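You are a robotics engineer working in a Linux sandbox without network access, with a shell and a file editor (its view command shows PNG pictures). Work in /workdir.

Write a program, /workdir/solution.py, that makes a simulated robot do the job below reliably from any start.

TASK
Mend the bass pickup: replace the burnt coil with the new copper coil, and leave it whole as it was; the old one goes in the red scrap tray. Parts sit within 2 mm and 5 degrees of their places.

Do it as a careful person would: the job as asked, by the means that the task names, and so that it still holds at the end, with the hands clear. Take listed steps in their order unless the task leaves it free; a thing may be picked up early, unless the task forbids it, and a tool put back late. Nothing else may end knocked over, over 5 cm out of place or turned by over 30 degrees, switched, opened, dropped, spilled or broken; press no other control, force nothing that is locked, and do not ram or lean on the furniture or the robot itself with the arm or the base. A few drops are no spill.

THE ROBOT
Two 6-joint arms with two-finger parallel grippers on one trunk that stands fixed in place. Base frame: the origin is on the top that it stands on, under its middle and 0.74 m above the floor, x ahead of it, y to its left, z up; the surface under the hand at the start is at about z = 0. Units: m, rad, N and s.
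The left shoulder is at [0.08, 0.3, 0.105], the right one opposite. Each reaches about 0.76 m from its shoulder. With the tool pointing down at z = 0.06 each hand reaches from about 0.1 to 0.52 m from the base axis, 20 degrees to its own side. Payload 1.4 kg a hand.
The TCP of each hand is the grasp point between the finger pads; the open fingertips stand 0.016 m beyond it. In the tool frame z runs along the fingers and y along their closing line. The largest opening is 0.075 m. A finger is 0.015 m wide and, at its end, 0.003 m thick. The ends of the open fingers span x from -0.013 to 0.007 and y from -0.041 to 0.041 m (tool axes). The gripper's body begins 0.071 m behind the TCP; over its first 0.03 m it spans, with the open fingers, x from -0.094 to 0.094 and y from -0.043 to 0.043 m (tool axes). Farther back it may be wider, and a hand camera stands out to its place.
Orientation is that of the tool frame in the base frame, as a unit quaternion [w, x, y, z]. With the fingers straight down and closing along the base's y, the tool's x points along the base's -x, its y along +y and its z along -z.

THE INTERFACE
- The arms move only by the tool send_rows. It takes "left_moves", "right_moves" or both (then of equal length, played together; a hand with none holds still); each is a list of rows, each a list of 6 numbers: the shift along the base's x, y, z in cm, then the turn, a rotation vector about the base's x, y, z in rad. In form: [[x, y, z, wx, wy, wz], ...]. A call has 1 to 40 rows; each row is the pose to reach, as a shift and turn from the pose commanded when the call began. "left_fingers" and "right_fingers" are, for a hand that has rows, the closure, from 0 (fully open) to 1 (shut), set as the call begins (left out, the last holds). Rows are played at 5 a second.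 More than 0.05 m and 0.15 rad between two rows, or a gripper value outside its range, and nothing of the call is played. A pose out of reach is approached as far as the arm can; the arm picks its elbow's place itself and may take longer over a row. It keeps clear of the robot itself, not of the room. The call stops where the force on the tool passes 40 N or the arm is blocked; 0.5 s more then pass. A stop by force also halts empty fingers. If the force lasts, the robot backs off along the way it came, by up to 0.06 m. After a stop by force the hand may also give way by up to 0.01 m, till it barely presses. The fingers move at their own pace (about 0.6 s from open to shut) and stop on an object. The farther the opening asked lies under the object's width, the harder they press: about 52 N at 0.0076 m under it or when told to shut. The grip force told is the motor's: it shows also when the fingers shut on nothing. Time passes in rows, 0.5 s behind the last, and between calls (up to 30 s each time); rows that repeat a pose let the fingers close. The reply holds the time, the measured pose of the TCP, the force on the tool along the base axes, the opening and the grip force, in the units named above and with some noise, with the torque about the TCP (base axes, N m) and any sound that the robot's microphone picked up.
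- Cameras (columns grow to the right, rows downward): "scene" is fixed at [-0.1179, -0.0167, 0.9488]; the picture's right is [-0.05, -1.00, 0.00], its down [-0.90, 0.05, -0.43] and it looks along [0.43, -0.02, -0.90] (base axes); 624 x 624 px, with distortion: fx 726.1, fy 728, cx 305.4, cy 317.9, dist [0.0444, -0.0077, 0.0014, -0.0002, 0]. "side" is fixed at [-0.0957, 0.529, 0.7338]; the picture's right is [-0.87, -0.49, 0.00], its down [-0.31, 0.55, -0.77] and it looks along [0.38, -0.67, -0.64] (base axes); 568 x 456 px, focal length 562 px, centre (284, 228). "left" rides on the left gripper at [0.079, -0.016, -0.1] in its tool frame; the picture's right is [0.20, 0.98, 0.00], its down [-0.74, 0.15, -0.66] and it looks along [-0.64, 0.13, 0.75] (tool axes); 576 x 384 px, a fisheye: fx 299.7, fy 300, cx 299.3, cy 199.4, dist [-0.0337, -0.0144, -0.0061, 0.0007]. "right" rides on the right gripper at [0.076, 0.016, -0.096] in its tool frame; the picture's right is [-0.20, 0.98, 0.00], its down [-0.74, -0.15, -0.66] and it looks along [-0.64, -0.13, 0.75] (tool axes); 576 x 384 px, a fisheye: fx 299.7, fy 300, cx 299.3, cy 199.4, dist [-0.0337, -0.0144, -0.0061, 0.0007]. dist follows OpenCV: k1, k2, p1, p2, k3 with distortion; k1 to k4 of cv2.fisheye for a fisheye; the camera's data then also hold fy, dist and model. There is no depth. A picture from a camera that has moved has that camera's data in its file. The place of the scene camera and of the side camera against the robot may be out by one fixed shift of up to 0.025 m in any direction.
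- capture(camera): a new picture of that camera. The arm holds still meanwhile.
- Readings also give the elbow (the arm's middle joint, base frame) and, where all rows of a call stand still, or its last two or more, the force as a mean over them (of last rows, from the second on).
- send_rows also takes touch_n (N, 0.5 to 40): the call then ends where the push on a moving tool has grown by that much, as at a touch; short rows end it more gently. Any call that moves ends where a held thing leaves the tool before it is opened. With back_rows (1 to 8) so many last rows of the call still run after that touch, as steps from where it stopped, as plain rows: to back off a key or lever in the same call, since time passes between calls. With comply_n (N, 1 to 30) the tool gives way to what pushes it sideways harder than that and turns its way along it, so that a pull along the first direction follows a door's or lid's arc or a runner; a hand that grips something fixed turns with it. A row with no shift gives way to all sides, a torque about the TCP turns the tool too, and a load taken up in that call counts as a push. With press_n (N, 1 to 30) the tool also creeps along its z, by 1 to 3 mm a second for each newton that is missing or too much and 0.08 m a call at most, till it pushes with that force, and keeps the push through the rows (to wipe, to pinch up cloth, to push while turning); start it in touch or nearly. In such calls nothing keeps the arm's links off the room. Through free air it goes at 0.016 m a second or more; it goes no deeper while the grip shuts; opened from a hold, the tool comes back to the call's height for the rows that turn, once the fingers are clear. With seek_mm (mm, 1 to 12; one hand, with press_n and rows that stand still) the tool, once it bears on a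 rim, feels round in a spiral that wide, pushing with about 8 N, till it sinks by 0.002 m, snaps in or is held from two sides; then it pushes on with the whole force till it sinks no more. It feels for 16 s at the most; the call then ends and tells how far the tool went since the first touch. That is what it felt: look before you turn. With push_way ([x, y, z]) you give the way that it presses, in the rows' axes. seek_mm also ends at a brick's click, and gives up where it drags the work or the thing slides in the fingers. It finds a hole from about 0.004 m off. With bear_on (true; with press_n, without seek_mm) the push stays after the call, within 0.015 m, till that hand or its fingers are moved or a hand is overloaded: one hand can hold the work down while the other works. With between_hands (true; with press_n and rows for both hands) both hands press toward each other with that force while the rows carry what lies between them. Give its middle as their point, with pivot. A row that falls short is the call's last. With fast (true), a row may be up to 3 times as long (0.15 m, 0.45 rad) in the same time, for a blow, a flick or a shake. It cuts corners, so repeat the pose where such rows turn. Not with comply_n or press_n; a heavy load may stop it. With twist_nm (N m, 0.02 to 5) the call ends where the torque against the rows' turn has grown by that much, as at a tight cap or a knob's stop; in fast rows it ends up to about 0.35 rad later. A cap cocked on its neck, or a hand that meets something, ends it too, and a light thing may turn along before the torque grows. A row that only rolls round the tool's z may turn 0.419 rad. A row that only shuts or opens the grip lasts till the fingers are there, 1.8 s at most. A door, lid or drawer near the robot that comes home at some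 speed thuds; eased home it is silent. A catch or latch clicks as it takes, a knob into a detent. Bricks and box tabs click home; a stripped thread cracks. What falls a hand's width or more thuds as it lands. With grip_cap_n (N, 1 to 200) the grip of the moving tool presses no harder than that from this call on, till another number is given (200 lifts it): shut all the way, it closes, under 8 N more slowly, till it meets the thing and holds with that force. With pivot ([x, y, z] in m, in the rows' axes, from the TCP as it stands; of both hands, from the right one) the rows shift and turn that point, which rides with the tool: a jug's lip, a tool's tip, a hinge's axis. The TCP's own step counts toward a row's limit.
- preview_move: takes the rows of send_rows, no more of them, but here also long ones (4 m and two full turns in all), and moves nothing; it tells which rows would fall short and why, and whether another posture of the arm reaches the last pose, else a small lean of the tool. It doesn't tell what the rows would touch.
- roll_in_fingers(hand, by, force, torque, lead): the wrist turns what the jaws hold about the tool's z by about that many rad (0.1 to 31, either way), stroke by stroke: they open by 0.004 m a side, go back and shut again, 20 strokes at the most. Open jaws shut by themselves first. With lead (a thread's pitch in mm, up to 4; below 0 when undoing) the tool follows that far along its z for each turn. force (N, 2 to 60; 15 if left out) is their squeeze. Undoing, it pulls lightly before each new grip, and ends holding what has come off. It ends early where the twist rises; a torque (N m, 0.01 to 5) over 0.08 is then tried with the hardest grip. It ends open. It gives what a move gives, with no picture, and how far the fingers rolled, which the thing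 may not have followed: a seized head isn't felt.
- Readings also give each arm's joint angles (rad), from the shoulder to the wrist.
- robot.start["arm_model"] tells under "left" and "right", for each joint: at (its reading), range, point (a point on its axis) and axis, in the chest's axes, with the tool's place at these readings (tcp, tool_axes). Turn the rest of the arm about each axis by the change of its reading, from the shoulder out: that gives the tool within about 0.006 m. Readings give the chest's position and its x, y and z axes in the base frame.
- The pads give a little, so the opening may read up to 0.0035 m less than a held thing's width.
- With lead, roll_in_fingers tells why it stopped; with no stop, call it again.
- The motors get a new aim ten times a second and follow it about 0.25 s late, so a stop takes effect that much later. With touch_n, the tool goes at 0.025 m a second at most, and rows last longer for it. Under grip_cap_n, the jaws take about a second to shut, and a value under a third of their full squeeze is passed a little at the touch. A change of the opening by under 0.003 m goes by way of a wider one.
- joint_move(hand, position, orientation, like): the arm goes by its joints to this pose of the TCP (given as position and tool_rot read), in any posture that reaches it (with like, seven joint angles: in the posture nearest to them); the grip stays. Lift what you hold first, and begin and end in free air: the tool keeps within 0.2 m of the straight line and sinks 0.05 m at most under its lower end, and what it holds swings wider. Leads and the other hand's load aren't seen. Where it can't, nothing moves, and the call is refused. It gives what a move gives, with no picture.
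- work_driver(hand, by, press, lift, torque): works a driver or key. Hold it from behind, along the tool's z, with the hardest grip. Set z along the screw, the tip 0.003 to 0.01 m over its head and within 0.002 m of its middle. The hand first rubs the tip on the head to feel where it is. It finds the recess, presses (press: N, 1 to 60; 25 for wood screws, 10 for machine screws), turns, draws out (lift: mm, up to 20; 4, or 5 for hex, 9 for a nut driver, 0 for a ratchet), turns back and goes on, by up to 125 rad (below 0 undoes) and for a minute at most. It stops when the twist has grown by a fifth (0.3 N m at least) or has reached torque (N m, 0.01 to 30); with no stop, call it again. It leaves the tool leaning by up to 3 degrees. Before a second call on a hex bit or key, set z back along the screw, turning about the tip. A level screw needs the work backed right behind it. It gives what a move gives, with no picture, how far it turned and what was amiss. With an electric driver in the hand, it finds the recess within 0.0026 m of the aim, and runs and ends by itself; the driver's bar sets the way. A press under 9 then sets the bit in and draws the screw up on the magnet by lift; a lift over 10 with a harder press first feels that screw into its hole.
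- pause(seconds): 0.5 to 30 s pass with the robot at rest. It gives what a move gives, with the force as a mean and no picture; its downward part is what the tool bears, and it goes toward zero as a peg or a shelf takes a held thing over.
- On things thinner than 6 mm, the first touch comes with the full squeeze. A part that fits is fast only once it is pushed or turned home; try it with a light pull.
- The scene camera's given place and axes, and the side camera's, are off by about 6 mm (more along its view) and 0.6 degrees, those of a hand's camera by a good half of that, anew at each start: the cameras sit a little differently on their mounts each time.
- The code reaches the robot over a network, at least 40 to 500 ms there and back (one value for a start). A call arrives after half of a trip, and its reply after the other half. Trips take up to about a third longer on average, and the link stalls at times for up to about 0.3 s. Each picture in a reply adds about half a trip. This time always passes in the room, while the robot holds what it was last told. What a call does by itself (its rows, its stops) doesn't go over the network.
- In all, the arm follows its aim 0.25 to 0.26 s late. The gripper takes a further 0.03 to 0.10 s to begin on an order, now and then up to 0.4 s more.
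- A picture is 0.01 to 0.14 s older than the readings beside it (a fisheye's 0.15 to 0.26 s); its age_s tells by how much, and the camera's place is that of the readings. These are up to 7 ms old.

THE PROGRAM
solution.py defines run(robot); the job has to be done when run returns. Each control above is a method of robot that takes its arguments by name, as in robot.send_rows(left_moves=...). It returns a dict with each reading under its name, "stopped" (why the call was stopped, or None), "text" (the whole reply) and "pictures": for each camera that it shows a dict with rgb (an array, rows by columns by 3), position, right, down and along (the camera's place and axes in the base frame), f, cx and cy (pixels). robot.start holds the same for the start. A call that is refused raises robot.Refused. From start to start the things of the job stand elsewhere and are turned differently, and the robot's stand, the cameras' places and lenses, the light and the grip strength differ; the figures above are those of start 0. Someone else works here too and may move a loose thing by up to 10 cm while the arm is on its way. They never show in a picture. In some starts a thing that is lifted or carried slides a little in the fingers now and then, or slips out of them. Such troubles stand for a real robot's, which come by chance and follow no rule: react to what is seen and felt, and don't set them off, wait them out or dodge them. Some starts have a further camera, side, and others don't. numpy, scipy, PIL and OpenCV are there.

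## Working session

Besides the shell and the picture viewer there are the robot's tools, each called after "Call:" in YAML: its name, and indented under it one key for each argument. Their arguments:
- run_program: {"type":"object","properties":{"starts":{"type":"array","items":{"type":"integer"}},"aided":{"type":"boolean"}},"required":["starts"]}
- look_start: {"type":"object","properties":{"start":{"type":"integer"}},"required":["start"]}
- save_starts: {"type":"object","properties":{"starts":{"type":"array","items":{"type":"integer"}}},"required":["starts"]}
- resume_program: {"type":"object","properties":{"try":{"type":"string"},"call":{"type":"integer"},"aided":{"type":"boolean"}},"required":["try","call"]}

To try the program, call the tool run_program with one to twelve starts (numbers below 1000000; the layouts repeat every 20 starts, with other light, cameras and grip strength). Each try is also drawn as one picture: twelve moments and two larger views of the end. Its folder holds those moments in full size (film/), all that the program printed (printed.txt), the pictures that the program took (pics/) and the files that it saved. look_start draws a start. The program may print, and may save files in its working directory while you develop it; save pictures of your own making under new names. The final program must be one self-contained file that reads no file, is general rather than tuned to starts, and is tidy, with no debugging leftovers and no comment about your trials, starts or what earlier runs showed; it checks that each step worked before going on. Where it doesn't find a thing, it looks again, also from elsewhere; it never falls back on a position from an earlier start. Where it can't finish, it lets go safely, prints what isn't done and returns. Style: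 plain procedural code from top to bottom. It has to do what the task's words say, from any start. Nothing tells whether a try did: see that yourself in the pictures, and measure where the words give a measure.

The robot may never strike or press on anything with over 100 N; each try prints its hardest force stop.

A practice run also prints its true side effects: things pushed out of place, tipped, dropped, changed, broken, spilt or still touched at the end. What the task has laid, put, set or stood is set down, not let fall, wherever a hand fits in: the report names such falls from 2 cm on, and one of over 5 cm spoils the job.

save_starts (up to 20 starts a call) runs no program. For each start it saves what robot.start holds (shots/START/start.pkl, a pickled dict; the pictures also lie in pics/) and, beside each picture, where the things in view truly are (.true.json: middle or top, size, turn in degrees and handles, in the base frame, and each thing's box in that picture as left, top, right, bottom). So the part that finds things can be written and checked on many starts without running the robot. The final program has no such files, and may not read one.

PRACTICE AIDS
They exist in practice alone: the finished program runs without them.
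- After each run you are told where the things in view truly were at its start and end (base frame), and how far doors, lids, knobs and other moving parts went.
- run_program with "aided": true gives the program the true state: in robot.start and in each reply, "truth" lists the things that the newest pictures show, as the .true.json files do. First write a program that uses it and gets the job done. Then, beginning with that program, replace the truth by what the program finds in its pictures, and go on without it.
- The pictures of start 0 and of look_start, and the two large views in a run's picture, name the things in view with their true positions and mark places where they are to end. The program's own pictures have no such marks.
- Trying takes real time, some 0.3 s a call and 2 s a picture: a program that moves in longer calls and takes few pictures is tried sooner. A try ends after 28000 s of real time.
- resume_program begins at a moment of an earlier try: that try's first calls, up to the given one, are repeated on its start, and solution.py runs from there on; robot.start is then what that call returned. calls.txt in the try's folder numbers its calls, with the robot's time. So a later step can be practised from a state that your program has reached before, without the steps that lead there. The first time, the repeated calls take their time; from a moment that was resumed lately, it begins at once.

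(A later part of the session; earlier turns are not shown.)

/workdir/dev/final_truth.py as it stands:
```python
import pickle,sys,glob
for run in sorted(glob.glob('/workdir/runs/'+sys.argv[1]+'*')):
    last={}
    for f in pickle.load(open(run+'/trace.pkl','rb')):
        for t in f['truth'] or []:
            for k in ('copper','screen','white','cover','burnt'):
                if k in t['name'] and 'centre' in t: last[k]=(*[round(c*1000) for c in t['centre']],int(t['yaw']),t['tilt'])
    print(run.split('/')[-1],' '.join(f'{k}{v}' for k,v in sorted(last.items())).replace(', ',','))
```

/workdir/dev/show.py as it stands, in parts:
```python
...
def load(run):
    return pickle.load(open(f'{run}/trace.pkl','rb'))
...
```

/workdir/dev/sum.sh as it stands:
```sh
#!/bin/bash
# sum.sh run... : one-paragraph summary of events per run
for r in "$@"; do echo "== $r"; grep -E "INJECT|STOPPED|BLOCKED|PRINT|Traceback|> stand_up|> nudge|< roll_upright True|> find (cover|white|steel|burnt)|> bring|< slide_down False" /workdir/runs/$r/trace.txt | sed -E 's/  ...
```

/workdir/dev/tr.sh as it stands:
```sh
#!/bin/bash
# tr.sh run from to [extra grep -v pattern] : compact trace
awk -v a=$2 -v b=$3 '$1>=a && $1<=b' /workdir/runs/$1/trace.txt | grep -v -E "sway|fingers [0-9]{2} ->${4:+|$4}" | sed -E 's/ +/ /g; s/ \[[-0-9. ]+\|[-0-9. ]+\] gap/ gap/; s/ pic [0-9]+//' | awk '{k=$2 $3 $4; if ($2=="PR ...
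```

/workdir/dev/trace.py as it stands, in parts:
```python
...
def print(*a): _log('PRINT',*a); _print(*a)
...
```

Call:
run_program:
  starts: [140,141,142,143,144,145,146,147,148,149,150,151]
  aided: true

```text
start 140: the program ran to its end; ended at 450 s after 229 calls; force stops 0; side effects: none; picture: runs/040_start140/film.png
truly, at the start (base frame, m): copper coil middle [0.146, -0.047, 0.006], turned 101.0 degrees; white taped coil middle [0.269, -0.115, 0.044], turned -90.0 degrees; blue pickup cover middle [0.269, -0.115, 0.039], turned -90.0 degrees; scrap top [0.284, -0.275, 0.004], turned 0.0 degrees; valve shield middle [0.379, 0.275, 0.03], turned -90.0 degrees; valve shield middle [0.439, 0.275, 0.03], turned -90.0 degrees; valve shield middle [0.379, 0.219, 0.03], turned -90.0 degrees; green pilot jewel middle [0.319, 0.275, 0.009], turned -90.0 degrees; valve shield middle [0.379, 0.163, 0.03], turned -90.0 degrees; red scrap tray middle [0.284, -0.275, 0.013], turned 0.0 degrees; pointer knob middle [0.259, 0.275, 0.008], turned -100.0 degrees; red fuse cap middle [0.319, 0.163, 0.01], turned -90.0 degrees; pointer knob middle [0.259, 0.219, 0.008], turned -145.0 degrees; red patch plug middle [0.31, -0.422, 0.007], turned -90.0 degrees; pointer knob middle [0.259, 0.163, 0.008], turned -60.0 degrees; pointer knob middle [0.199, 0.275, 0.008], turned -70.0 degrees
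truly, at the end (base frame, m): copper coil middle [0.269, -0.115, 0.031], turned -90.0 degrees; white taped coil middle [0.269, -0.115, 0.044], turned -90.0 degrees; blue pickup cover middle [0.269, -0.115, 0.04], turned -90.0 degrees; burnt coil middle [0.281, -0.276, 0.01], turned -180.0 degrees; scrap top [0.284, -0.275, 0.004], turned 0.0 degrees; valve shield middle [0.379, 0.275, 0.03], turned -90.0 degrees; valve shield middle [0.439, 0.275, 0.03], turned -90.0 degrees; valve shield middle [0.379, 0.219, 0.03], turned -90.0 degrees; green pilot jewel middle [0.319, 0.275, 0.009], turned -90.0 degrees; valve shield middle [0.379, 0.163, 0.03], turned -90.0 degrees; pointer knob middle [0.259, 0.275, 0.008], turned -100.0 degrees; red scrap tray middle [0.284, -0.275, 0.013], turned 0.0 degrees; red fuse cap middle [0.319, 0.163, 0.01], turned -90.0 degrees; pointer knob middle [0.259, 0.219, 0.008], turned -145.0 degrees; red patch plug middle [0.31, -0.422, 0.007], turned -90.0 degrees; pointer knob middle [0.259, 0.163, 0.008], turned -60.0 degrees
The pickup is mended and the burnt coil is in the scrap tray.

start 141: the program ran to its end; ended at 499 s after 245 calls; force stops 0; side effects: none; picture: runs/040_start141/film.png
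truly, at the start (base frame, m): copper coil middle [0.157, -0.118, 0.006], turned 14.0 degrees; white taped coil middle [0.269, -0.115, 0.044], turned -90.0 degrees; blue pickup cover middle [0.269, -0.115, 0.039], turned -90.0 degrees; scrap top [0.339, 0.042, 0.004], turned -1.0 degrees; valve shield middle [0.379, 0.275, 0.03], turned -90.0 degrees; valve shield middle [0.439, 0.275, 0.03], turned -90.0 degrees; valve shield middle [0.379, 0.219, 0.03], turned -90.0 degrees; green pilot jewel middle [0.319, 0.275, 0.009], turned -90.0 degrees; valve shield middle [0.379, 0.163, 0.03], turned -90.0 degrees; pointer knob middle [0.259, 0.275, 0.008], turned -100.0 degrees; red fuse cap middle [0.319, 0.163, 0.01], turned -90.0 degrees; pointer knob middle [0.259, 0.219, 0.008], turned -145.0 degrees; red patch plug middle [0.31, -0.422, 0.007], turned -90.0 degrees; pointer knob middle [0.259, 0.163, 0.008], turned -60.0 degrees; pointer knob middle [0.199, 0.275, 0.008], turned -70.0 degrees; red patch plug middle [0.31, -0.464, 0.007], turned -90.0 degrees
truly, at the end (base frame, m): copper coil middle [0.269, -0.115, 0.031], turned -90.0 degrees; white taped coil middle [0.269, -0.115, 0.044], turned -90.0 degrees; blue pickup cover middle [0.269, -0.115, 0.04], turned -90.0 degrees; burnt coil middle [0.337, 0.042, 0.01], turned 179.0 degrees; scrap top [0.339, 0.042, 0.004], turned -1.0 degrees; valve shield middle [0.379, 0.275, 0.03], turned -90.0 degrees; valve shield middle [0.439, 0.275, 0.03], turned -90.0 degrees; valve shield middle [0.379, 0.219, 0.03], turned -90.0 degrees; green pilot jewel middle [0.319, 0.275, 0.009], turned -90.0 degrees; valve shield middle [0.379, 0.163, 0.03], turned -90.0 degrees; pointer knob middle [0.259, 0.275, 0.008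], turned -100.0 degrees; red fuse cap middle [0.319, 0.163, 0.01], turned -90.0 degrees; pointer knob middle [0.259, 0.219, 0.008], turned -145.0 degrees; red patch plug middle [0.31, -0.422, 0.007], turned -90.0 degrees; pointer knob middle [0.259, 0.163, 0.008], turned -60.0 degrees; pointer knob middle [0.199, 0.275, 0.008], turned -70.0 degrees
The pickup is mended and the burnt coil is in the scrap tray.

start 142: the program ran to its end; ended at 416 s after 223 calls; force stops 0; side effects: none; picture: runs/040_start142/film.png
truly, at the start (base frame, m): copper coil middle [0.188, -0.082, 0.006], turned 104.0 degrees; white taped coil middle [0.319, -0.215, 0.044], turned -90.0 degrees; blue pickup cover middle [0.319, -0.215, 0.039], turned -90.0 degrees; scrap top [0.334, -0.375, 0.004], turned 0.0 degrees; amplifier chassis middle [0.334, 0.4, 0.063], turned -90.0 degrees; red scrap tray middle [0.334, -0.375, 0.013], turned 0.0 degrees; pointer knob middle [0.309, 0.175, 0.008], turned -100.0 degrees; green pilot jewel middle [0.369, 0.175, 0.009], turned -90.0 degrees; pointer knob middle [0.249, 0.175, 0.008], turned -70.0 degrees; valve shield middle [0.429, 0.175, 0.03], turned -90.0 degrees; pointer knob middle [0.309, 0.119, 0.008], turned -145.0 degrees; pointer knob middle [0.249, 0.119, 0.008], turned -125.0 degrees; valve shield middle [0.429, 0.119, 0.03], turned -90.0 degrees; valve shield middle [0.489, 0.175, 0.03], turned -90.0 degrees; red patch plug middle [0.36, -0.522, 0.007], turned -90.0 degrees; pointer knob middle [0.309, 0.063, 0.008], turned -60.0 degrees
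truly, at the end (base frame, m): copper coil middle [0.319, -0.215, 0.031], turned -90.0 degrees; white taped coil middle [0.319, -0.215, 0.044], turned -90.0 degrees; blue pickup cover middle [0.319, -0.215, 0.039], turned -90.0 degrees; burnt coil middle [0.334, -0.377, 0.01], turned 180.0 degrees; scrap top [0.334, -0.375, 0.004], turned 0.0 degrees; amplifier chassis middle [0.334, 0.4, 0.063], turned -90.0 degrees; red scrap tray middle [0.334, -0.375, 0.013], turned 0.0 degrees; pointer knob middle [0.309, 0.175, 0.008], turned -100.0 degrees; green pilot jewel middle [0.369, 0.175, 0.009], turned -90.0 degrees; pointer knob middle [0.249, 0.175, 0.008], turned -70.0 degrees; valve shield middle [0.429, 0.175, 0.03], turned -90.0 degrees; pointer knob middle [0.309, 0.119, 0.008], turned -145.0 degrees; pointer knob middle [0.249, 0.119, 0.008], turned -125.0 degrees; valve shield middle [0.429, 0.119, 0.03], turned -90.0 degrees; valve shield middle [0.489, 0.175, 0.03], turned -90.0 degrees; pointer knob middle [0.309, 0.063, 0.008], turned -60.0 degrees
The pickup is mended and the burnt coil is in the scrap tray.

start 143: the program ran to its end; ended at 551 s after 266 calls; force stops 0; side effects: none; picture: runs/040_start143/film.png
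truly, at the start (base frame, m): copper coil middle [0.129, -0.169, 0.006], turned 133.0 degrees; white taped coil middle [0.319, -0.165, 0.044], turned -90.0 degrees; blue pickup cover middle [0.319, -0.165, 0.039], turned -90.0 degrees; scrap top [0.334, -0.325, 0.004], turned 0.0 degrees; valve shield middle [0.429, 0.225, 0.03], turned -90.0 degrees; valve shield middle [0.429, 0.169, 0.03], turned -90.0 degrees; green pilot jewel middle [0.369, 0.225, 0.009], turned -90.0 degrees; red scrap tray middle [0.334, -0.325, 0.013], turned 0.0 degrees; valve shield middle [0.489, 0.225, 0.03], turned -90.0 degrees; pointer knob middle [0.309, 0.225, 0.008], turned -100.0 degrees; valve shield middle [0.429, 0.113, 0.03], turned -90.0 degrees; pointer knob middle [0.309, 0.169, 0.008], turned -145.0 degrees; red fuse cap middle [0.369, 0.113, 0.01], turned -90.0 degrees; pointer knob middle [0.309, 0.113, 0.008], turned -60.0 degrees; pointer knob middle [0.249, 0.225, 0.008], turned -70.0 degrees; pointer knob middle [0.249, 0.169, 0.008], turned -125.0 degrees
truly, at the end (base frame, m): copper coil middle [0.319, -0.165, 0.031], turned -90.0 degrees; white taped coil middle [0.319, -0.165, 0.044], turned -90.0 degrees; blue pickup cover middle [0.319, -0.165, 0.039], turned -90.0 degrees; burnt coil middle [0.333, -0.328, 0.01], turned 179.0 degrees; scrap top [0.334, -0.325, 0.004], turned 0.0 degrees; valve shield middle [0.429, 0.225, 0.03], turned -90.0 degrees; valve shield middle [0.429, 0.169, 0.03], turned -90.0 degrees; green pilot jewel middle [0.369, 0.225, 0.009], turned -90.0 degrees; valve shield middle [0.489, 0.225, 0.03], turned -90.0 degrees; pointer knob middle [0.309, 0.225, 0.008], turned -100.0 degrees; valve shield middle [0.429, 0.113,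 0.03], turned -90.0 degrees; pointer knob middle [0.309, 0.169, 0.008], turned -145.0 degrees; red scrap tray middle [0.334, -0.325, 0.013], turned 0.0 degrees; red fuse cap middle [0.369, 0.113, 0.01], turned -90.0 degrees; pointer knob middle [0.309, 0.113, 0.008], turned -60.0 degrees; pointer knob middle [0.249, 0.225, 0.008], turned -70.0 degrees
The white coil is not in the fingers.
The pickup is mended and the burnt coil is in the scrap tray.

start 144: the program ran to its end; ended at 645 s after 294 calls; force stops 0; side effects: none; picture: runs/040_start144/film.png
truly, at the start (base frame, m): copper coil middle [0.066, -0.143, 0.006], turned -72.0 degrees; white taped coil middle [0.269, -0.115, 0.044], turned -90.0 degrees; blue pickup cover middle [0.269, -0.115, 0.039], turned -90.0 degrees; scrap top [0.284, -0.275, 0.004], turned 0.0 degrees; valve shield middle [0.379, 0.275, 0.03], turned -90.0 degrees; valve shield middle [0.439, 0.275, 0.03], turned -90.0 degrees; valve shield middle [0.379, 0.219, 0.03], turned -90.0 degrees; green pilot jewel middle [0.319, 0.275, 0.009], turned -90.0 degrees; valve shield middle [0.379, 0.163, 0.03], turned -90.0 degrees; red scrap tray middle [0.284, -0.275, 0.013], turned 0.0 degrees; pointer knob middle [0.259, 0.275, 0.008], turned -100.0 degrees; red fuse cap middle [0.319, 0.163, 0.01], turned -90.0 degrees; pointer knob middle [0.259, 0.219, 0.008], turned -145.0 degrees; red patch plug middle [0.31, -0.422, 0.007], turned -90.0 degrees; pointer knob middle [0.259, 0.163, 0.008], turned -60.0 degrees; red patch plug middle [0.31, -0.464, 0.007], turned -90.0 degrees
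truly, at the end (base frame, m): copper coil middle [0.269, -0.115, 0.03], turned -90.0 degrees; blue pickup cover middle [0.269, -0.115, 0.04], turned -90.0 degrees; burnt coil middle [0.281, -0.274, 0.01], turned 180.0 degrees; scrap top [0.284, -0.275, 0.004], turned 0.0 degrees; valve shield middle [0.379, 0.275, 0.03], turned -90.0 degrees; valve shield middle [0.439, 0.275, 0.03], turned -90.0 degrees; valve shield middle [0.379, 0.219, 0.03], turned -90.0 degrees; green pilot jewel middle [0.319, 0.275, 0.009], turned -90.0 degrees; valve shield middle [0.379, 0.163, 0.03], turned -90.0 degrees; red scrap tray middle [0.284, -0.275, 0.013], turned 0.0 degrees; pointer knob middle [0.259, 0.275, 0.008], turned -100.0 degrees; red fuse cap middle [0.319, 0.163, 0.01], turned -90.0 degrees; pointer knob middle [0.259, 0.219, 0.008], turned -145.0 degrees; red patch plug middle [0.31, -0.422, 0.007], turned -90.0 degrees; pointer knob middle [0.259, 0.163, 0.008], turned -60.0 degrees; pointer knob middle [0.199, 0.275, 0.008], turned -70.0 degrees
The white coil is not in the fingers.
The pickup is mended and the burnt coil is in the scrap tray.

start 145: the program ran to its end; ended at 419 s after 220 calls; force stops 0; side effects: none; picture: runs/040_start145/film.png
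truly, at the start (base frame, m): copper coil middle [0.152, 0.0, 0.006], turned 39.0 degrees; white taped coil middle [0.269, -0.115, 0.044], turned -90.0 degrees; blue pickup cover middle [0.269, -0.115, 0.039], turned -90.0 degrees; scrap top [0.284, -0.275, 0.004], turned 0.0 degrees; valve shield middle [0.379, 0.275, 0.03], turned -90.0 degrees; valve shield middle [0.439, 0.275, 0.03], turned -90.0 degrees; valve shield middle [0.379, 0.219, 0.03], turned -90.0 degrees; green pilot jewel middle [0.319, 0.275, 0.009], turned -90.0 degrees; valve shield middle [0.379, 0.163, 0.03], turned -90.0 degrees; red scrap tray middle [0.284, -0.275, 0.013], turned 0.0 degrees; pointer knob middle [0.259, 0.275, 0.008], turned -100.0 degrees; red fuse cap middle [0.319, 0.163, 0.01], turned -90.0 degrees; pointer knob middle [0.259, 0.219, 0.008], turned -145.0 degrees; red patch plug middle [0.31, -0.422, 0.007], turned -90.0 degrees; pointer knob middle [0.259, 0.163, 0.008], turned -60.0 degrees; red patch plug middle [0.31, -0.464, 0.007], turned -90.0 degrees
truly, at the end (base frame, m): copper coil middle [0.269, -0.115, 0.03], turned -90.0 degrees; blue pickup cover middle [0.269, -0.115, 0.039], turned -90.0 degrees; burnt coil middle [0.283, -0.276, 0.01], turned 180.0 degrees; scrap top [0.284, -0.275, 0.004], turned 0.0 degrees; valve shield middle [0.379, 0.275, 0.03], turned -90.0 degrees; valve shield middle [0.439, 0.275, 0.03], turned -90.0 degrees; valve shield middle [0.379, 0.219, 0.03], turned -90.0 degrees; green pilot jewel middle [0.319, 0.275, 0.009], turned -90.0 degrees; valve shield middle [0.379, 0.163, 0.03], turned -90.0 degrees; pointer knob middle [0.259, 0.275, 0.008], turned -100.0 degrees; red scrap tray middle [0.284, -0.275, 0.013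], turned 0.0 degrees; red fuse cap middle [0.319, 0.163, 0.01], turned -90.0 degrees; pointer knob middle [0.259, 0.219, 0.008], turned -145.0 degrees; red patch plug middle [0.31, -0.422, 0.007], turned -90.0 degrees; pointer knob middle [0.259, 0.163, 0.008], turned -60.0 degrees; pointer knob middle [0.199, 0.275, 0.008], turned -70.0 degrees
The pickup is mended and the burnt coil is in the scrap tray.

start 146: the program ran to its end; ended at 453 s after 215 calls; force stops 0; side effects: none; picture: runs/040_start146/film.png
truly, at the start (base frame, m): copper coil middle [0.211, -0.08, 0.006], turned 156.0 degrees; white taped coil middle [0.319, -0.165, 0.044], turned -90.0 degrees; blue pickup cover middle [0.319, -0.165, 0.039], turned -90.0 degrees; scrap top [0.334, -0.325, 0.004], turned 0.0 degrees; valve shield middle [0.429, 0.225, 0.03], turned -90.0 degrees; valve shield middle [0.429, 0.169, 0.03], turned -90.0 degrees; green pilot jewel middle [0.369, 0.225, 0.009], turned -90.0 degrees; red scrap tray middle [0.334, -0.325, 0.013], turned 0.0 degrees; valve shield middle [0.489, 0.225, 0.03], turned -90.0 degrees; pointer knob middle [0.309, 0.225, 0.008], turned -100.0 degrees; valve shield middle [0.429, 0.113, 0.03], turned -90.0 degrees; pointer knob middle [0.309, 0.169, 0.008], turned -145.0 degrees; red fuse cap middle [0.369, 0.113, 0.01], turned -90.0 degrees; pointer knob middle [0.309, 0.113, 0.008], turned -60.0 degrees; pointer knob middle [0.249, 0.225, 0.008], turned -70.0 degrees; pointer knob middle [0.249, 0.169, 0.008], turned -125.0 degrees
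truly, at the end (base frame, m): copper coil middle [0.319, -0.165, 0.03], turned -90.0 degrees; white taped coil middle [0.319, -0.165, 0.044], turned -90.0 degrees; blue pickup cover middle [0.319, -0.165, 0.039], turned -90.0 degrees; burnt coil middle [0.33, -0.327, 0.01], turned 179.0 degrees; scrap top [0.334, -0.325, 0.004], turned 0.0 degrees; valve shield middle [0.429, 0.225, 0.03], turned -90.0 degrees; valve shield middle [0.429, 0.169, 0.03], turned -90.0 degrees; green pilot jewel middle [0.369, 0.225, 0.009], turned -90.0 degrees; valve shield middle [0.489, 0.225, 0.03], turned -90.0 degrees; pointer knob middle [0.309, 0.225, 0.008], turned -100.0 degrees; valve shield middle [0.429, 0.113, 0.03], turned -90.0 degrees; red scrap tray middle [0.334, -0.325, 0.013], turned 0.0 degrees; pointer knob middle [0.309, 0.169, 0.008], turned -145.0 degrees; red fuse cap middle [0.369, 0.113, 0.01], turned -90.0 degrees; pointer knob middle [0.309, 0.113, 0.008], turned -60.0 degrees; pointer knob middle [0.249, 0.225, 0.008], turned -70.0 degrees
The pickup is mended and the burnt coil is in the scrap tray.

start 147: the program ran to its end; ended at 438 s after 210 calls; force stops 0; side effects: none; picture: runs/040_start147/film.png
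truly, at the start (base frame, m): copper coil middle [0.339, 0.024, 0.006], turned 132.0 degrees; blue pickup cover middle [0.269, -0.115, 0.039], turned -90.0 degrees; scrap top [0.284, -0.275, 0.004], turned 0.0 degrees; valve shield middle [0.379, 0.275, 0.03], turned -90.0 degrees; valve shield middle [0.439, 0.275, 0.03], turned -90.0 degrees; valve shield middle [0.379, 0.219, 0.03], turned -90.0 degrees; green pilot jewel middle [0.319, 0.275, 0.009], turned -90.0 degrees; valve shield middle [0.379, 0.163, 0.03], turned -90.0 degrees; red scrap tray middle [0.284, -0.275, 0.013], turned 0.0 degrees; pointer knob middle [0.259, 0.275, 0.008], turned -100.0 degrees; red fuse cap middle [0.319, 0.163, 0.01], turned -90.0 degrees; pointer knob middle [0.259, 0.219, 0.008], turned -145.0 degrees; red patch plug middle [0.31, -0.422, 0.007], turned -90.0 degrees; pickup leaflet middle [0.532, -0.126, 0.133], turned -94.0 degrees; pointer knob middle [0.259, 0.163, 0.008], turned -60.0 degrees; pointer knob middle [0.199, 0.275, 0.008], turned -70.0 degrees
truly, at the end (base frame, m): copper coil middle [0.269, -0.115, 0.03], turned -90.0 degrees; blue pickup cover middle [0.269, -0.115, 0.039], turned -90.0 degrees; burnt coil middle [0.282, -0.277, 0.01], turned 180.0 degrees; scrap top [0.284, -0.275, 0.004], turned 0.0 degrees; valve shield middle [0.379, 0.275, 0.03], turned -90.0 degrees; valve shield middle [0.439, 0.275, 0.03], turned -90.0 degrees; valve shield middle [0.379, 0.219, 0.03], turned -90.0 degrees; green pilot jewel middle [0.319, 0.275, 0.009], turned -90.0 degrees; valve shield middle [0.379, 0.163, 0.03], turned -90.0 degrees; pointer knob middle [0.259, 0.275, 0.008], turned -100.0 degrees; red fuse cap middle [0.319, 0.163, 0.01], turned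 -90.0 degrees; red scrap tray middle [0.284, -0.275, 0.013], turned 0.0 degrees; pointer knob middle [0.259, 0.219, 0.008], turned -145.0 degrees; pickup leaflet middle [0.532, -0.126, 0.133], turned -94.0 degrees; pointer knob middle [0.259, 0.163, 0.008], turned -60.0 degrees; red patch plug middle [0.31, -0.422, 0.007], turned -90.0 degrees
The pickup is mended and the burnt coil is in the scrap tray.

start 148: the program ran to its end; ended at 488 s after 216 calls; force stops 0; side effects: none; picture: runs/040_start148/film.png
truly, at the start (base frame, m): copper coil middle [0.411, -0.236, 0.006], turned 97.0 degrees; white taped coil middle [0.319, -0.215, 0.044], turned -90.0 degrees; blue pickup cover middle [0.319, -0.215, 0.039], turned -90.0 degrees; scrap top [0.334, -0.375, 0.004], turned 0.0 degrees; amplifier chassis middle [0.334, 0.4, 0.063], turned -90.0 degrees; red scrap tray middle [0.334, -0.375, 0.013], turned 0.0 degrees; valve shield middle [0.429, 0.175, 0.03], turned -90.0 degrees; green pilot jewel middle [0.369, 0.175, 0.009], turned -90.0 degrees; valve shield middle [0.489, 0.175, 0.03], turned -90.0 degrees; pointer knob middle [0.309, 0.175, 0.008], turned -100.0 degrees; valve shield middle [0.429, 0.119, 0.03], turned -90.0 degrees; pickup leaflet middle [0.597, -0.178, 0.133], turned -96.0 degrees; pointer knob middle [0.249, 0.175, 0.008], turned -70.0 degrees; pointer knob middle [0.309, 0.119, 0.008], turned -145.0 degrees; amplifier leaflet middle [0.633, 0.4, 0.133], turned -90.0 degrees; valve shield middle [0.429, 0.063, 0.03], turned -90.0 degrees
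truly, at the end (base frame, m): copper coil middle [0.319, -0.215, 0.031], turned -90.0 degrees; white taped coil middle [0.319, -0.215, 0.044], turned -90.0 degrees; blue pickup cover middle [0.318, -0.217, 0.04], turned -90.0 degrees; burnt coil middle [0.331, -0.376, 0.01], turned 180.0 degrees; scrap top [0.334, -0.375, 0.004], turned 0.0 degrees; amplifier chassis middle [0.334, 0.4, 0.063], turned -90.0 degrees; valve shield middle [0.429, 0.175, 0.03], turned -90.0 degrees; red scrap tray middle [0.334, -0.375, 0.013], turned 0.0 degrees; green pilot jewel middle [0.369, 0.175, 0.009], turned -90.0 degrees; valve shield middle [0.489, 0.175, 0.03], turned -90.0 degrees; pointer knob middle [0.309, 0.175, 0.008], turned -100.0 degrees; valve shield middle [0.429, 0.119, 0.03], turned -90.0 degrees; pickup leaflet middle [0.597, -0.178, 0.133], turned -96.0 degrees; pointer knob middle [0.249, 0.175, 0.008], turned -70.0 degrees; pointer knob middle [0.309, 0.119, 0.008], turned -145.0 degrees; amplifier leaflet middle [0.633, 0.4, 0.133], turned -90.0 degrees
The pickup is mended and the burnt coil is in the scrap tray.

start 149: the program ran to its end; ended at 427 s after 204 calls; force stops 0; side effects: none; picture: runs/040_start149/film.png
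truly, at the start (base frame, m): copper coil middle [0.15, 0.074, 0.006], turned -14.0 degrees; white taped coil middle [0.269, -0.115, 0.044], turned -90.0 degrees; blue pickup cover middle [0.269, -0.115, 0.039], turned -90.0 degrees; scrap top [0.284, -0.275, 0.004], turned 0.0 degrees; valve shield middle [0.379, 0.275, 0.03], turned -90.0 degrees; valve shield middle [0.439, 0.275, 0.03], turned -90.0 degrees; valve shield middle [0.379, 0.219, 0.03], turned -90.0 degrees; green pilot jewel middle [0.319, 0.275, 0.009], turned -90.0 degrees; valve shield middle [0.379, 0.163, 0.03], turned -90.0 degrees; red scrap tray middle [0.284, -0.275, 0.013], turned 0.0 degrees; pointer knob middle [0.259, 0.275, 0.008], turned -100.0 degrees; red fuse cap middle [0.319, 0.163, 0.01], turned -90.0 degrees; pointer knob middle [0.259, 0.219, 0.008], turned -145.0 degrees; red patch plug middle [0.31, -0.422, 0.007], turned -90.0 degrees; pointer knob middle [0.259, 0.163, 0.008], turned -60.0 degrees; pointer knob middle [0.199, 0.275, 0.008], turned -70.0 degrees
truly, at the end (base frame, m): copper coil middle [0.269, -0.115, 0.031], turned -90.0 degrees; blue pickup cover middle [0.269, -0.115, 0.039], turned -90.0 degrees; burnt coil middle [0.281, -0.275, 0.01], turned -180.0 degrees; scrap top [0.284, -0.275, 0.004], turned 0.0 degrees; valve shield middle [0.379, 0.275, 0.03], turned -90.0 degrees; valve shield middle [0.439, 0.275, 0.03], turned -90.0 degrees; valve shield middle [0.379, 0.219, 0.03], turned -90.0 degrees; green pilot jewel middle [0.319, 0.275, 0.009], turned -90.0 degrees; valve shield middle [0.379, 0.163, 0.03], turned -90.0 degrees; pointer knob middle [0.259, 0.275, 0.008], turned -100.0 degrees; red fuse cap middle [0.319, 0.163, 0.01],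 turned -90.0 degrees; red scrap tray middle [0.284, -0.275, 0.013], turned 0.0 degrees; pointer knob middle [0.259, 0.219, 0.008], turned -145.0 degrees; red patch plug middle [0.31, -0.422, 0.007], turned -90.0 degrees; pointer knob middle [0.259, 0.163, 0.008], turned -60.0 degrees; pointer knob middle [0.199, 0.275, 0.008], turned -70.0 degrees
The pickup is mended and the burnt coil is in the scrap tray.

start 150: the program ran to its end; ended at 523 s after 225 calls; force stops 0; side effects: none; picture: runs/040_start150/film.png
truly, at the start (base frame, m): copper coil middle [0.158, -0.023, 0.006], turned -109.0 degrees; white taped coil middle [0.269, -0.115, 0.044], turned -90.0 degrees; blue pickup cover middle [0.269, -0.115, 0.039], turned -90.0 degrees; scrap top [0.284, -0.275, 0.004], turned 0.0 degrees; valve shield middle [0.379, 0.275, 0.03], turned -90.0 degrees; valve shield middle [0.439, 0.275, 0.03], turned -90.0 degrees; valve shield middle [0.379, 0.219, 0.03], turned -90.0 degrees; green pilot jewel middle [0.319, 0.275, 0.009], turned -90.0 degrees; valve shield middle [0.379, 0.163, 0.03], turned -90.0 degrees; red scrap tray middle [0.284, -0.275, 0.013], turned 0.0 degrees; pointer knob middle [0.259, 0.275, 0.008], turned -100.0 degrees; red fuse cap middle [0.319, 0.163, 0.01], turned -90.0 degrees; pointer knob middle [0.259, 0.219, 0.008], turned -145.0 degrees; red patch plug middle [0.31, -0.422, 0.007], turned -90.0 degrees; pointer knob middle [0.259, 0.163, 0.008], turned -60.0 degrees; pointer knob middle [0.199, 0.275, 0.008], turned -70.0 degrees
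truly, at the end (base frame, m): copper coil middle [0.269, -0.115, 0.03], turned -90.0 degrees; white taped coil middle [0.269, -0.116, 0.044], turned -90.0 degrees; blue pickup cover middle [0.269, -0.115, 0.04], turned -90.0 degrees; burnt coil middle [0.282, -0.275, 0.01], turned 180.0 degrees; scrap top [0.284, -0.275, 0.004], turned 0.0 degrees; valve shield middle [0.379, 0.275, 0.03], turned -90.0 degrees; valve shield middle [0.439, 0.275, 0.03], turned -90.0 degrees; valve shield middle [0.379, 0.219, 0.03], turned -90.0 degrees; green pilot jewel middle [0.319, 0.275, 0.009], turned -90.0 degrees; valve shield middle [0.379, 0.163, 0.03], turned -90.0 degrees; pointer knob middle [0.259, 0.275, 0.008], turned -100.0 degrees; red scrap tray middle [0.284, -0.275, 0.013], turned 0.0 degrees; red fuse cap middle [0.319, 0.163, 0.01], turned -90.0 degrees; pointer knob middle [0.259, 0.219, 0.008], turned -145.0 degrees; red patch plug middle [0.31, -0.422, 0.007], turned -90.0 degrees; pointer knob middle [0.259, 0.163, 0.008], turned -60.0 degrees
The pickup is mended and the burnt coil is in the scrap tray.

start 151: the program ran to its end; ended at 420 s after 227 calls; force stops 0; side effects: none; picture: runs/040_start151/film.png
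truly, at the start (base frame, m): copper coil middle [0.372, -0.041, 0.006], turned 55.0 degrees; white taped coil middle [0.269, -0.115, 0.044], turned -90.0 degrees; blue pickup cover middle [0.269, -0.115, 0.039], turned -90.0 degrees; scrap top [0.177, -0.107, 0.004], turned 92.0 degrees; valve shield middle [0.379, 0.275, 0.03], turned -90.0 degrees; valve shield middle [0.439, 0.275, 0.03], turned -90.0 degrees; valve shield middle [0.379, 0.219, 0.03], turned -90.0 degrees; green pilot jewel middle [0.319, 0.275, 0.009], turned -90.0 degrees; valve shield middle [0.379, 0.163, 0.03], turned -90.0 degrees; pointer knob middle [0.259, 0.275, 0.008], turned -100.0 degrees; red fuse cap middle [0.319, 0.163, 0.01], turned -90.0 degrees; pointer knob middle [0.259, 0.219, 0.008], turned -145.0 degrees; red patch plug middle [0.31, -0.422, 0.007], turned -90.0 degrees; pointer knob middle [0.259, 0.163, 0.008], turned -60.0 degrees; pointer knob middle [0.199, 0.275, 0.008], turned -70.0 degrees; red patch plug middle [0.31, -0.464, 0.007], turned -90.0 degrees
truly, at the end (base frame, m): copper coil middle [0.269, -0.115, 0.03], turned -90.0 degrees; white taped coil middle [0.269, -0.115, 0.044], turned -90.0 degrees; blue pickup cover middle [0.269, -0.115, 0.039], turned -90.0 degrees; burnt coil middle [0.177, -0.11, 0.01], turned -88.0 degrees; scrap top [0.177, -0.107, 0.004], turned 92.0 degrees; valve shield middle [0.379, 0.275, 0.03], turned -90.0 degrees; valve shield middle [0.439, 0.275, 0.03], turned -90.0 degrees; valve shield middle [0.379, 0.219, 0.03], turned -90.0 degrees; green pilot jewel middle [0.319, 0.275, 0.009], turned -90.0 degrees; valve shield middle [0.379, 0.163, 0.03], turned -90.0 degrees; pointer knob middle [0.259, 0.275, 0.008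], turned -100.0 degrees; red fuse cap middle [0.319, 0.163, 0.01], turned -90.0 degrees; pointer knob middle [0.259, 0.219, 0.008], turned -145.0 degrees; pointer knob middle [0.259, 0.163, 0.008], turned -60.0 degrees; red patch plug middle [0.31, -0.422, 0.007], turned -90.0 degrees; pointer knob middle [0.199, 0.275, 0.008], turned -70.0 degrees
The pickup is mended and the burnt coil is in the scrap tray.
```

```bash
cd /workdir; python3 dev/final_truth.py 040; dev/sum.sh $(ls runs | grep ^040) | cut -c1-200; W=200 dev/tr.sh 040_start148 190 230
```

```text
040_start140 burnt(281,-276,10,-180,0) copper(269,-115,31,-90,0) cover(269,-115,40,-90,0) screen(269,-115,40,-90,0) white(269,-115,44,-90,0)
040_start141 burnt(337,42,10,179,0) copper(269,-115,31,-90,0) cover(269,-115,40,-90,0) screen(269,-115,40,-90,0) white(269,-115,44,-90,0)
040_start142 burnt(334,-377,10,180,0) copper(319,-215,31,-90,0) cover(319,-215,39,-90,0) screen(319,-215,40,-90,0) white(319,-215,44,-90,0)
040_start143 burnt(333,-328,10,179,0) copper(319,-165,31,-90,0) cover(319,-165,39,-90,0) screen(319,-165,40,-90,0) white(319,-165,44,-90,0)
040_start144 burnt(281,-274,10,180,0) copper(269,-115,30,-90,0) cover(269,-115,40,-90,0) screen(269,-115,40,-90,0) white(269,-115,44,-90,0)
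040_start145 burnt(283,-276,10,180,0) copper(269,-115,30,-90,0) cover(269,-115,39,-90,0) screen(269,-115,40,-90,0) white(269,-115,44,-90,0)
040_start146 burnt(330,-327,10,179,0) copper(319,-165,30,-90,0) cover(319,-165,39,-90,0) screen(319,-165,40,-90,0) white(319,-165,44,-90,0)
040_start147 burnt(282,-277,10,180,0) copper(269,-115,30,-90,0) cover(269,-115,39,-90,0) screen(269,-115,40,-90,0) white(269,-115,44,-90,0)
040_start148 burnt(331,-376,10,180,0) copper(319,-215,31,-90,0) cover(318,-217,40,-90,0) screen(319,-215,40,-90,0) white(319,-215,44,-90,0)
040_start149 burnt(281,-275,10,-180,0) copper(269,-115,31,-90,0) cover(269,-115,39,-90,0) screen(269,-115,40,-90,0) white(269,-115,44,-90,0)
040_start150 burnt(282,-275,10,180,0) copper(269,-115,30,-90,0) cover(269,-115,40,-90,0) screen(269,-115,40,-90,0) white(269,-116,44,-90,0)
040_start151 burnt(177,-110,10,-88,0) copper(269,-115,30,-90,0) cover(269,-115,39,-90,0) screen(269,-115,40,-90,0) white(269,-115,44,-90,0)
== 040_start140
23 cover park | 40 white park | 59 screen park | 76 burnt scrap | 93 copper fit | 137 screen fit | 168 white fit | 195 cover fit | 224 burnt scrap | 227 PRINT The pickup is mended and the b | 
== 040_start141
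21 cover park | 39 white park | 56 screen park | 77 burnt scrap | 94 copper fit | 148 screen fit | 174 white fit | 207 cover fit | 242 burnt scrap | 243 PRINT The pickup is mended and the b | 
== 040_start142
23 cover park | 38 white park | 54 screen park | 71 burnt scrap | 89 copper fit | 133 screen fit | 158 white fit | 193 cover fit | 218 burnt scrap | 221 PRINT The pickup is mended and the b | 
== 040_start143
23 cover park | 41 white park | 56 screen park | 72 burnt scrap | 89 copper fit | 121 screen fit | 153 white fit | 166 STOPPED the held thing left the tool | 166 PRINT The white is not in the finger |
== 040_start144
23 cover park | 38 white park | 54 screen park | 70 burnt scrap | 87 copper fit | 150 screen fit | 183 white fit | 193 STOPPED the held thing left the tool | 193 PRINT The white is not in the finger |
== 040_start145
23 cover park | 38 white park | 54 screen park | 74 burnt scrap | 92 copper fit | 139 screen fit | 166 white fit | 188 cover fit | 215 burnt scrap | 218 PRINT The pickup is mended and the b | 
== 040_start146
23 cover park | 40 white park | 57 screen park | 72 burnt scrap | 91 copper fit | 116 screen fit | 151 white fit | 180 cover fit | 210 burnt scrap | 213 PRINT The pickup is mended and the b | 
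== 040_start147
23 cover park | 41 white park | 57 screen park | 74 burnt scrap | 92 copper fit | 127 screen fit | 154 white fit | 183 cover fit | 205 burnt scrap | 208 PRINT The pickup is mended and the b | 
== 040_start148
23 cover park | 41 white park | 57 screen park | 72 burnt scrap | 89 copper fit | 122 screen fit | 149 white fit | 177 cover fit | 211 burnt scrap | 214 PRINT The pickup is mended and the b | 
== 040_start149
23 cover park | 38 white park | 54 screen park | 71 burnt scrap | 88 copper fit | 110 screen fit | 139 white fit | 173 cover fit | 199 burnt scrap | 202 PRINT The pickup is mended and the b | 
== 040_start150
23 cover park | 40 white park | 59 screen park | 74 burnt scrap | 91 copper fit | 120 screen fit | 149 < slide_down False | 163 white fit | 188 cover fit | 220 burnt scrap | 223 PRINT The pickup is me
== 040_start151
21 cover park | 38 white park | 57 screen park | 78 burnt scrap | 96 copper fit | 147 screen fit | 171 white fit | 199 cover fit | 224 burnt scrap | 225 PRINT The pickup is mended and the b | 
190 see holder (310.8 -220.6 -0.1 h-90.9 t0.2) 96/100 
190 see cover (312.7 -219.9 54.6 h-91.4 t1.1) rel[-0.61 1.95 54.66 | 0.2 1.2 -0.5] grip[-1.59 -0.11 -31.41 | -0.2 1.7 -0.1] true [321, -215, 69] -90.0 1
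194 see holder (310.0 -219.4 0.7 h-90.8 t0.1) 97/100 
194 see cover (310.2 -220.4 56.6 h-90.7 t0.7) rel[0.99 0.34 55.84 | 0.3 -0.6 0.1] grip[-1.25 -0.15 -31.04 | -0.1 1.4 -0.1] true [319, -216, 70] -90.0 0
196 see holder (310.2 -220.4 0.3 h-91.0 t0.1) 96/100 
196 see cover (310.5 -219.1 55.5 h-90.8 t0.3) rel[-1.27 0.40 55.19 | 0.0 0.2 0.2] grip[-1.55 -0.10 -31.35 | -0.2 1.7 -0.0] true [319, -214, 70] -90.0 0
200 see holder (310.2 -219.9 0.1 h-90.9 t0.1) 96/100 
200 see cover (310.9 -220.3 55.8 h-90.9 t0.2) rel[0.47 0.80 55.69 | 0.1 0.1 -0.0] grip[-1.51 -0.09 -31.32 | -0.1 1.6 -0.1] true [320, -216, 70] -90.0 0
203 < line_up True
203 > slide_down cover
206 < slide_down True
207 see holder (310.4 -219.1 -0.2 h-90.7 t0.1) 90/96 
207 see cover (309.6 -220.9 25.6 h-90.5 t0.5) rel[1.75 -0.76 25.76 | 0.5 -0.1 0.3] grip[-1.34 -0.10 -31.10 | -0.1 1.7 0.0] true [318, -217, 40] -90.0 0
210 move (310.0 -220.8 91.1 h-90.5 t1.8) gap 46.1 t 476
210 > locate cover
211 see holder (310.2 -219.6 0.7 h-90.8 t0.1) 98/99 
211 see cover (309.4 -221.3 26.5 h-90.5 t0.2) 83/100 rel[1.79 -0.76 25.84 | 0.1 0.1 0.3] true [318, -217, 40] -90.0 0
211 > bring burnt coil scrap is_scrapped
211 > locate burnt coil
212 see burnt coil None 0/0/0 true [331, -376, 10] 180.0 0
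212 see burnt coil* None 0/0 true [331, -376, 10] 180.0 0
213 move (295.2 -380.5 95.0 h179.1 t0.0) gap 46.1 t 482
214 see burnt coil (319.2 -382.1 3.1 h178.8 t0.3) 82/70/99 true [331, -376, 10] 180.0 0
214 see burnt coil* (320.3 -377.8 5.2 h178.9 t0.2) 42/82 true [331, -376, 10] 180.0 0
214 PRINT The pickup is mended and the burnt coil is in the scrap tray.
214 > withdraw (398.6 -293.7 140.9 h179.5 t1.4)
216 move (398.6 -293.7 140.9 h179.5 t1.4) gap 75.0 t 487
216 offsets [ 0. -1.3 9.37 29.94 37.36 13.84] play [ 5.78 16.28 19.03 14.13 12.05 15.66] mount [ 77.95 17.8 -96. ]
```

```bash
cd /workdir && cat dev/final_truth.py; ls runs/040_start148 runs/040_start148/film
```

```text
import pickle,sys,glob
for run in sorted(glob.glob('/workdir/runs/'+sys.argv[1]+'*')):
    last={}
    for f in pickle.load(open(run+'/trace.pkl','rb')):
        for t in f['truth'] or []:
            for k in ('copper','screen','white','cover','burnt'):
                if k in t['name'] and 'centre' in t: last[k]=(*[round(c*1000) for c in t['centre']],int(t['yaw']),t['tilt'])
    print(run.split('/')[-1],' '.join(f'{k}{v}' for k,v in sorted(last.items())).replace(', ',','))
runs/040_start148:
calls.txt
film
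film.png
pics
printed.txt
solution.py
trace.pkl
trace.txt

runs/040_start148/film:
00_0s.png
01_22s.png
02_44s.png
03_68s.png
04_93s.png
05_120s.png
06_163s.png
07_207s.png
08_263s.png
09_330s.png
10_413s.png
11_488s.png
```

```bash
cd /workdir && cat dev/trace.py | head -90; python3 - <<'EOF'
import pickle
fs=pickle.load(open('/workdir/runs/040_start148/trace.pkl','rb'))
for t in fs[-2]['truth']:
    if 'cover' in t['name'] or 'coil' in t['name']: print(t)
print(fs[-1].keys())
EOF
```

```text
# ---- development wrapper: logs to trace.txt / trace.pkl
import pickle as _pk, functools as _ft, traceback as _tb
np.set_printoptions(precision=2,suppress=True,linewidth=220)
_T=SimpleNamespace(depth=0,calls=0,lines=[],fits=[],time=0,truth=None,views={},robot=None)
def _log(*a): _T.lines.append(f'{_T.calls:3d} '+' '*_T.depth+' '.join(str(x) for x in a))
def _p(T): return 'None' if T is None else '(%.1f %.1f %.1f h%.1f t%.1f)'%(*T[:3,3],heading_of(T)/DEG,min(tilt_of(T),np.pi-tilt_of(T))/DEG)
def _o(o): return '[%.2f %.2f %.2f | %.1f %.1f %.1f]'%(*o[:3],*(o[3:]/DEG))
def _fmt(x):
    if isinstance(x,SimpleNamespace): return getattr(x,'name','view')
    if isinstance(x,np.ndarray) and x.shape==(4,4): return _p(x)
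    if isinstance(x,float): return '%.1f'%x
    if callable(x): return x.__name__
    return str(x)[:40]
class _Robot:
    def __init__(s,r): s.r=r; s.start=r.start; s.Refused=r.Refused
    def __getattr__(s,n):
        def f(**k):
            _T.calls+=1; r=getattr(s.r,n)(**k)
            if r.get('truth'): _T.truth=r['truth']
            if n=='send_rows':
                _T.time=r['time'];_T.F=r['right_wrist_force']
                if r['stopped']: _log('STOPPED',r['stopped'])
                t=r['text'].lower()
                for w in ('sound','out of reach'):
                    if w in t: _log('TEXT',[l for l in r['text'].split('\n') if w in l.lower()]); break
            if n=='preview_move' and 'fall short' in r['text']: _log('PREVIEW',r['text'][28:130])
            if n=='capture': _T.lastpic=(_T.calls,k['camera'])
            return r
        return f
def _wrap(name,after=None):
    if name not in globals(): return
    f=globals()[name]
    @_ft.wraps(f)
    def g(*a,**k):
        if after is None: _log('>',name,*[_fmt(x) for x in a])
        _T.depth+=after is None
        try: r=f(*a,**k)
        finally: _T.depth-=after is None
        if after: after(r,*a,**k)
        elif r is not None and not isinstance(r,SimpleNamespace): _log('<',name,_fmt(r))
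        return r
    globals()[name]=g
def _tr(thing):
    key={'holder':'cover','scrap tray':'red scrap','white coil':'white','steel screen':'screen'}.get(thing.name,thing.name)
    for t in _T.truth or []:
        if key in t['name'] and thing is not HOLDER and 'centre' in t: return f"true {[round(c*1000) for c in t['centre']]} {t['yaw']} {t['tilt']}"
    return ''
_scores=[]
def _att(t): return [a['outline'] is t.outline for a in t.attitudes].index(True) if hasattr(t,'attitudes') else 0
def _fit(r,view,thing,*a,**k): _scores.append(r[1])
def _col(r,*a,**k): _scores.append(-r-1e-9)
def _rec(r,view,thing,guesses,spread,*a,**k):
    r=r[1] if r[0]>0.3 else None
    sc=[];
    for i,v in enumerate(_scores):
        if v<0: sc.append('/'.join('%d'%(abs(x)*100) for x in _scores[max(0,i-(2 if thing.keyed else 1)):i+1]))
    _scores.clear()
    extra=''
    if r is not None and thing is not HOLDER and HOLDER.pose is not None and norm(r[:2,3]-HOLDER.pose[:2,3])<15:
        o=offset_of(HOLDER.pose,r if (inv(HOLDER.pose)@r)[0,0]>0 else r@END_FOR_END);extra='rel'+_o(o)
    if r is not None and thing is arm.held: extra+=' grip'+_o(offset_of(OVER,inv(arm.tool)@(r if (inv(arm.tool)@r)[0,0]>0 else r@END_FOR_END)))
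    _log('see',thing.name+'*'*_att(thing),'pic',view.pic[0],_p(r),' '.join(sorted(sc,key=lambda s:-max(map(int,s.split('/')[:-1]))*int(s.split('/')[-1]))[:3]),extra,_tr(thing))
    _T.fits.append(dict(pic=view.pic,thing=thing.name,toppled=_att(thing),pose=r,guesses=list(guesses)[:3],spread=spread,place=view.place,hidden=view.hidden,bodies=bodies_near(thing,r if thing is HOLDER else None),tool=arm.tool,joints=arm.joints,gap=arm.gap,held=arm.held and arm.held.name,stack=[p.name for p in stack],holder=HOLDER.pose,truth=_T.truth))
def _nv(r,*a): r.pic=_T.lastpic
def _sw(r,poses,*a,**k): _log('sway',_o(offset_of(poses[-1]@OVER,arm.tool@OVER)),'F',_T.F)
def _gl(r,goal,*a,**k): _log('move',_p(goal),_o(offset_of(goal@OVER,arm.tool@OVER)),'gap %.1f t %.0f'%(arm.gap,_T.time))
_wrap('fit_pose',_fit);_wrap('colour_share',_col);_wrap('best_fit',_rec);_wrap('new_view',_nv);_wrap('sway',_sw);_wrap('glide',_gl);_wrap('travel',_gl)
_wrap('lower_to',lambda r,*a,**k: r or _log('BLOCKED'))
_wrap('set_fingers',lambda r,o:_log('fingers %.0f -> %.1f'%(o,arm.gap)))
_wrap('fit_mount',lambda r,*a:_log('mount',r[0][:3,3],'%.2f'%r[1]))
for _n in 'calibrate find take set_down park line_up slide_down fit choose_grip scrap locate bring withdraw stand_up roll_upright screen_grip nudge top_direction'.split(): _wrap(_n)
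_print=print
def print(*a): _log('PRINT',*a); _print(*a)
_run=run
def run(robot):
    try: _run(_Robot(robot))
    except Exception: _log(_tb.format_exc()); _print(_tb.format_exc()[-600:])
    _log('offsets',arm.offsets*1000,'play',arm.play*1000,'mount',arm.mount[:3,3])
    open('trace.txt','w').write('\n'.join(_T.lines)+'\n'); _pk.dump(_T.fits,open('trace.pkl','wb'))
{'name': 'copper coil', 'centre': [0.319, -0.215, 0.031], 'size': [0.086, 0.021, 0.011], 'yaw': -90.0, 'tilt': 0, 'foot_top_z': [0.025, 0.036]}
{'name': 'blue pickup cover', 'centre': [0.318, -0.217, 0.04], 'size': [0.093, 0.026, 0.027], 'yaw': -90.0, 'tilt': 0, 'foot_top_z': [0.027, 0.054]}
{'name': 'burnt coil', 'centre': [0.331, -0.376, 0.01], 'size': [0.086, 0.021, 0.011], 'yaw': 180.0, 'tilt': 0, 'foot_top_z': [0.004, 0.015]}
dict_keys(['pic', 'thing', 'toppled', 'pose', 'guesses', 'spread', 'place', 'hidden', 'bodies', 'tool', 'joints', 'gap', 'held', 'stack', 'holder', 'truth'])
```

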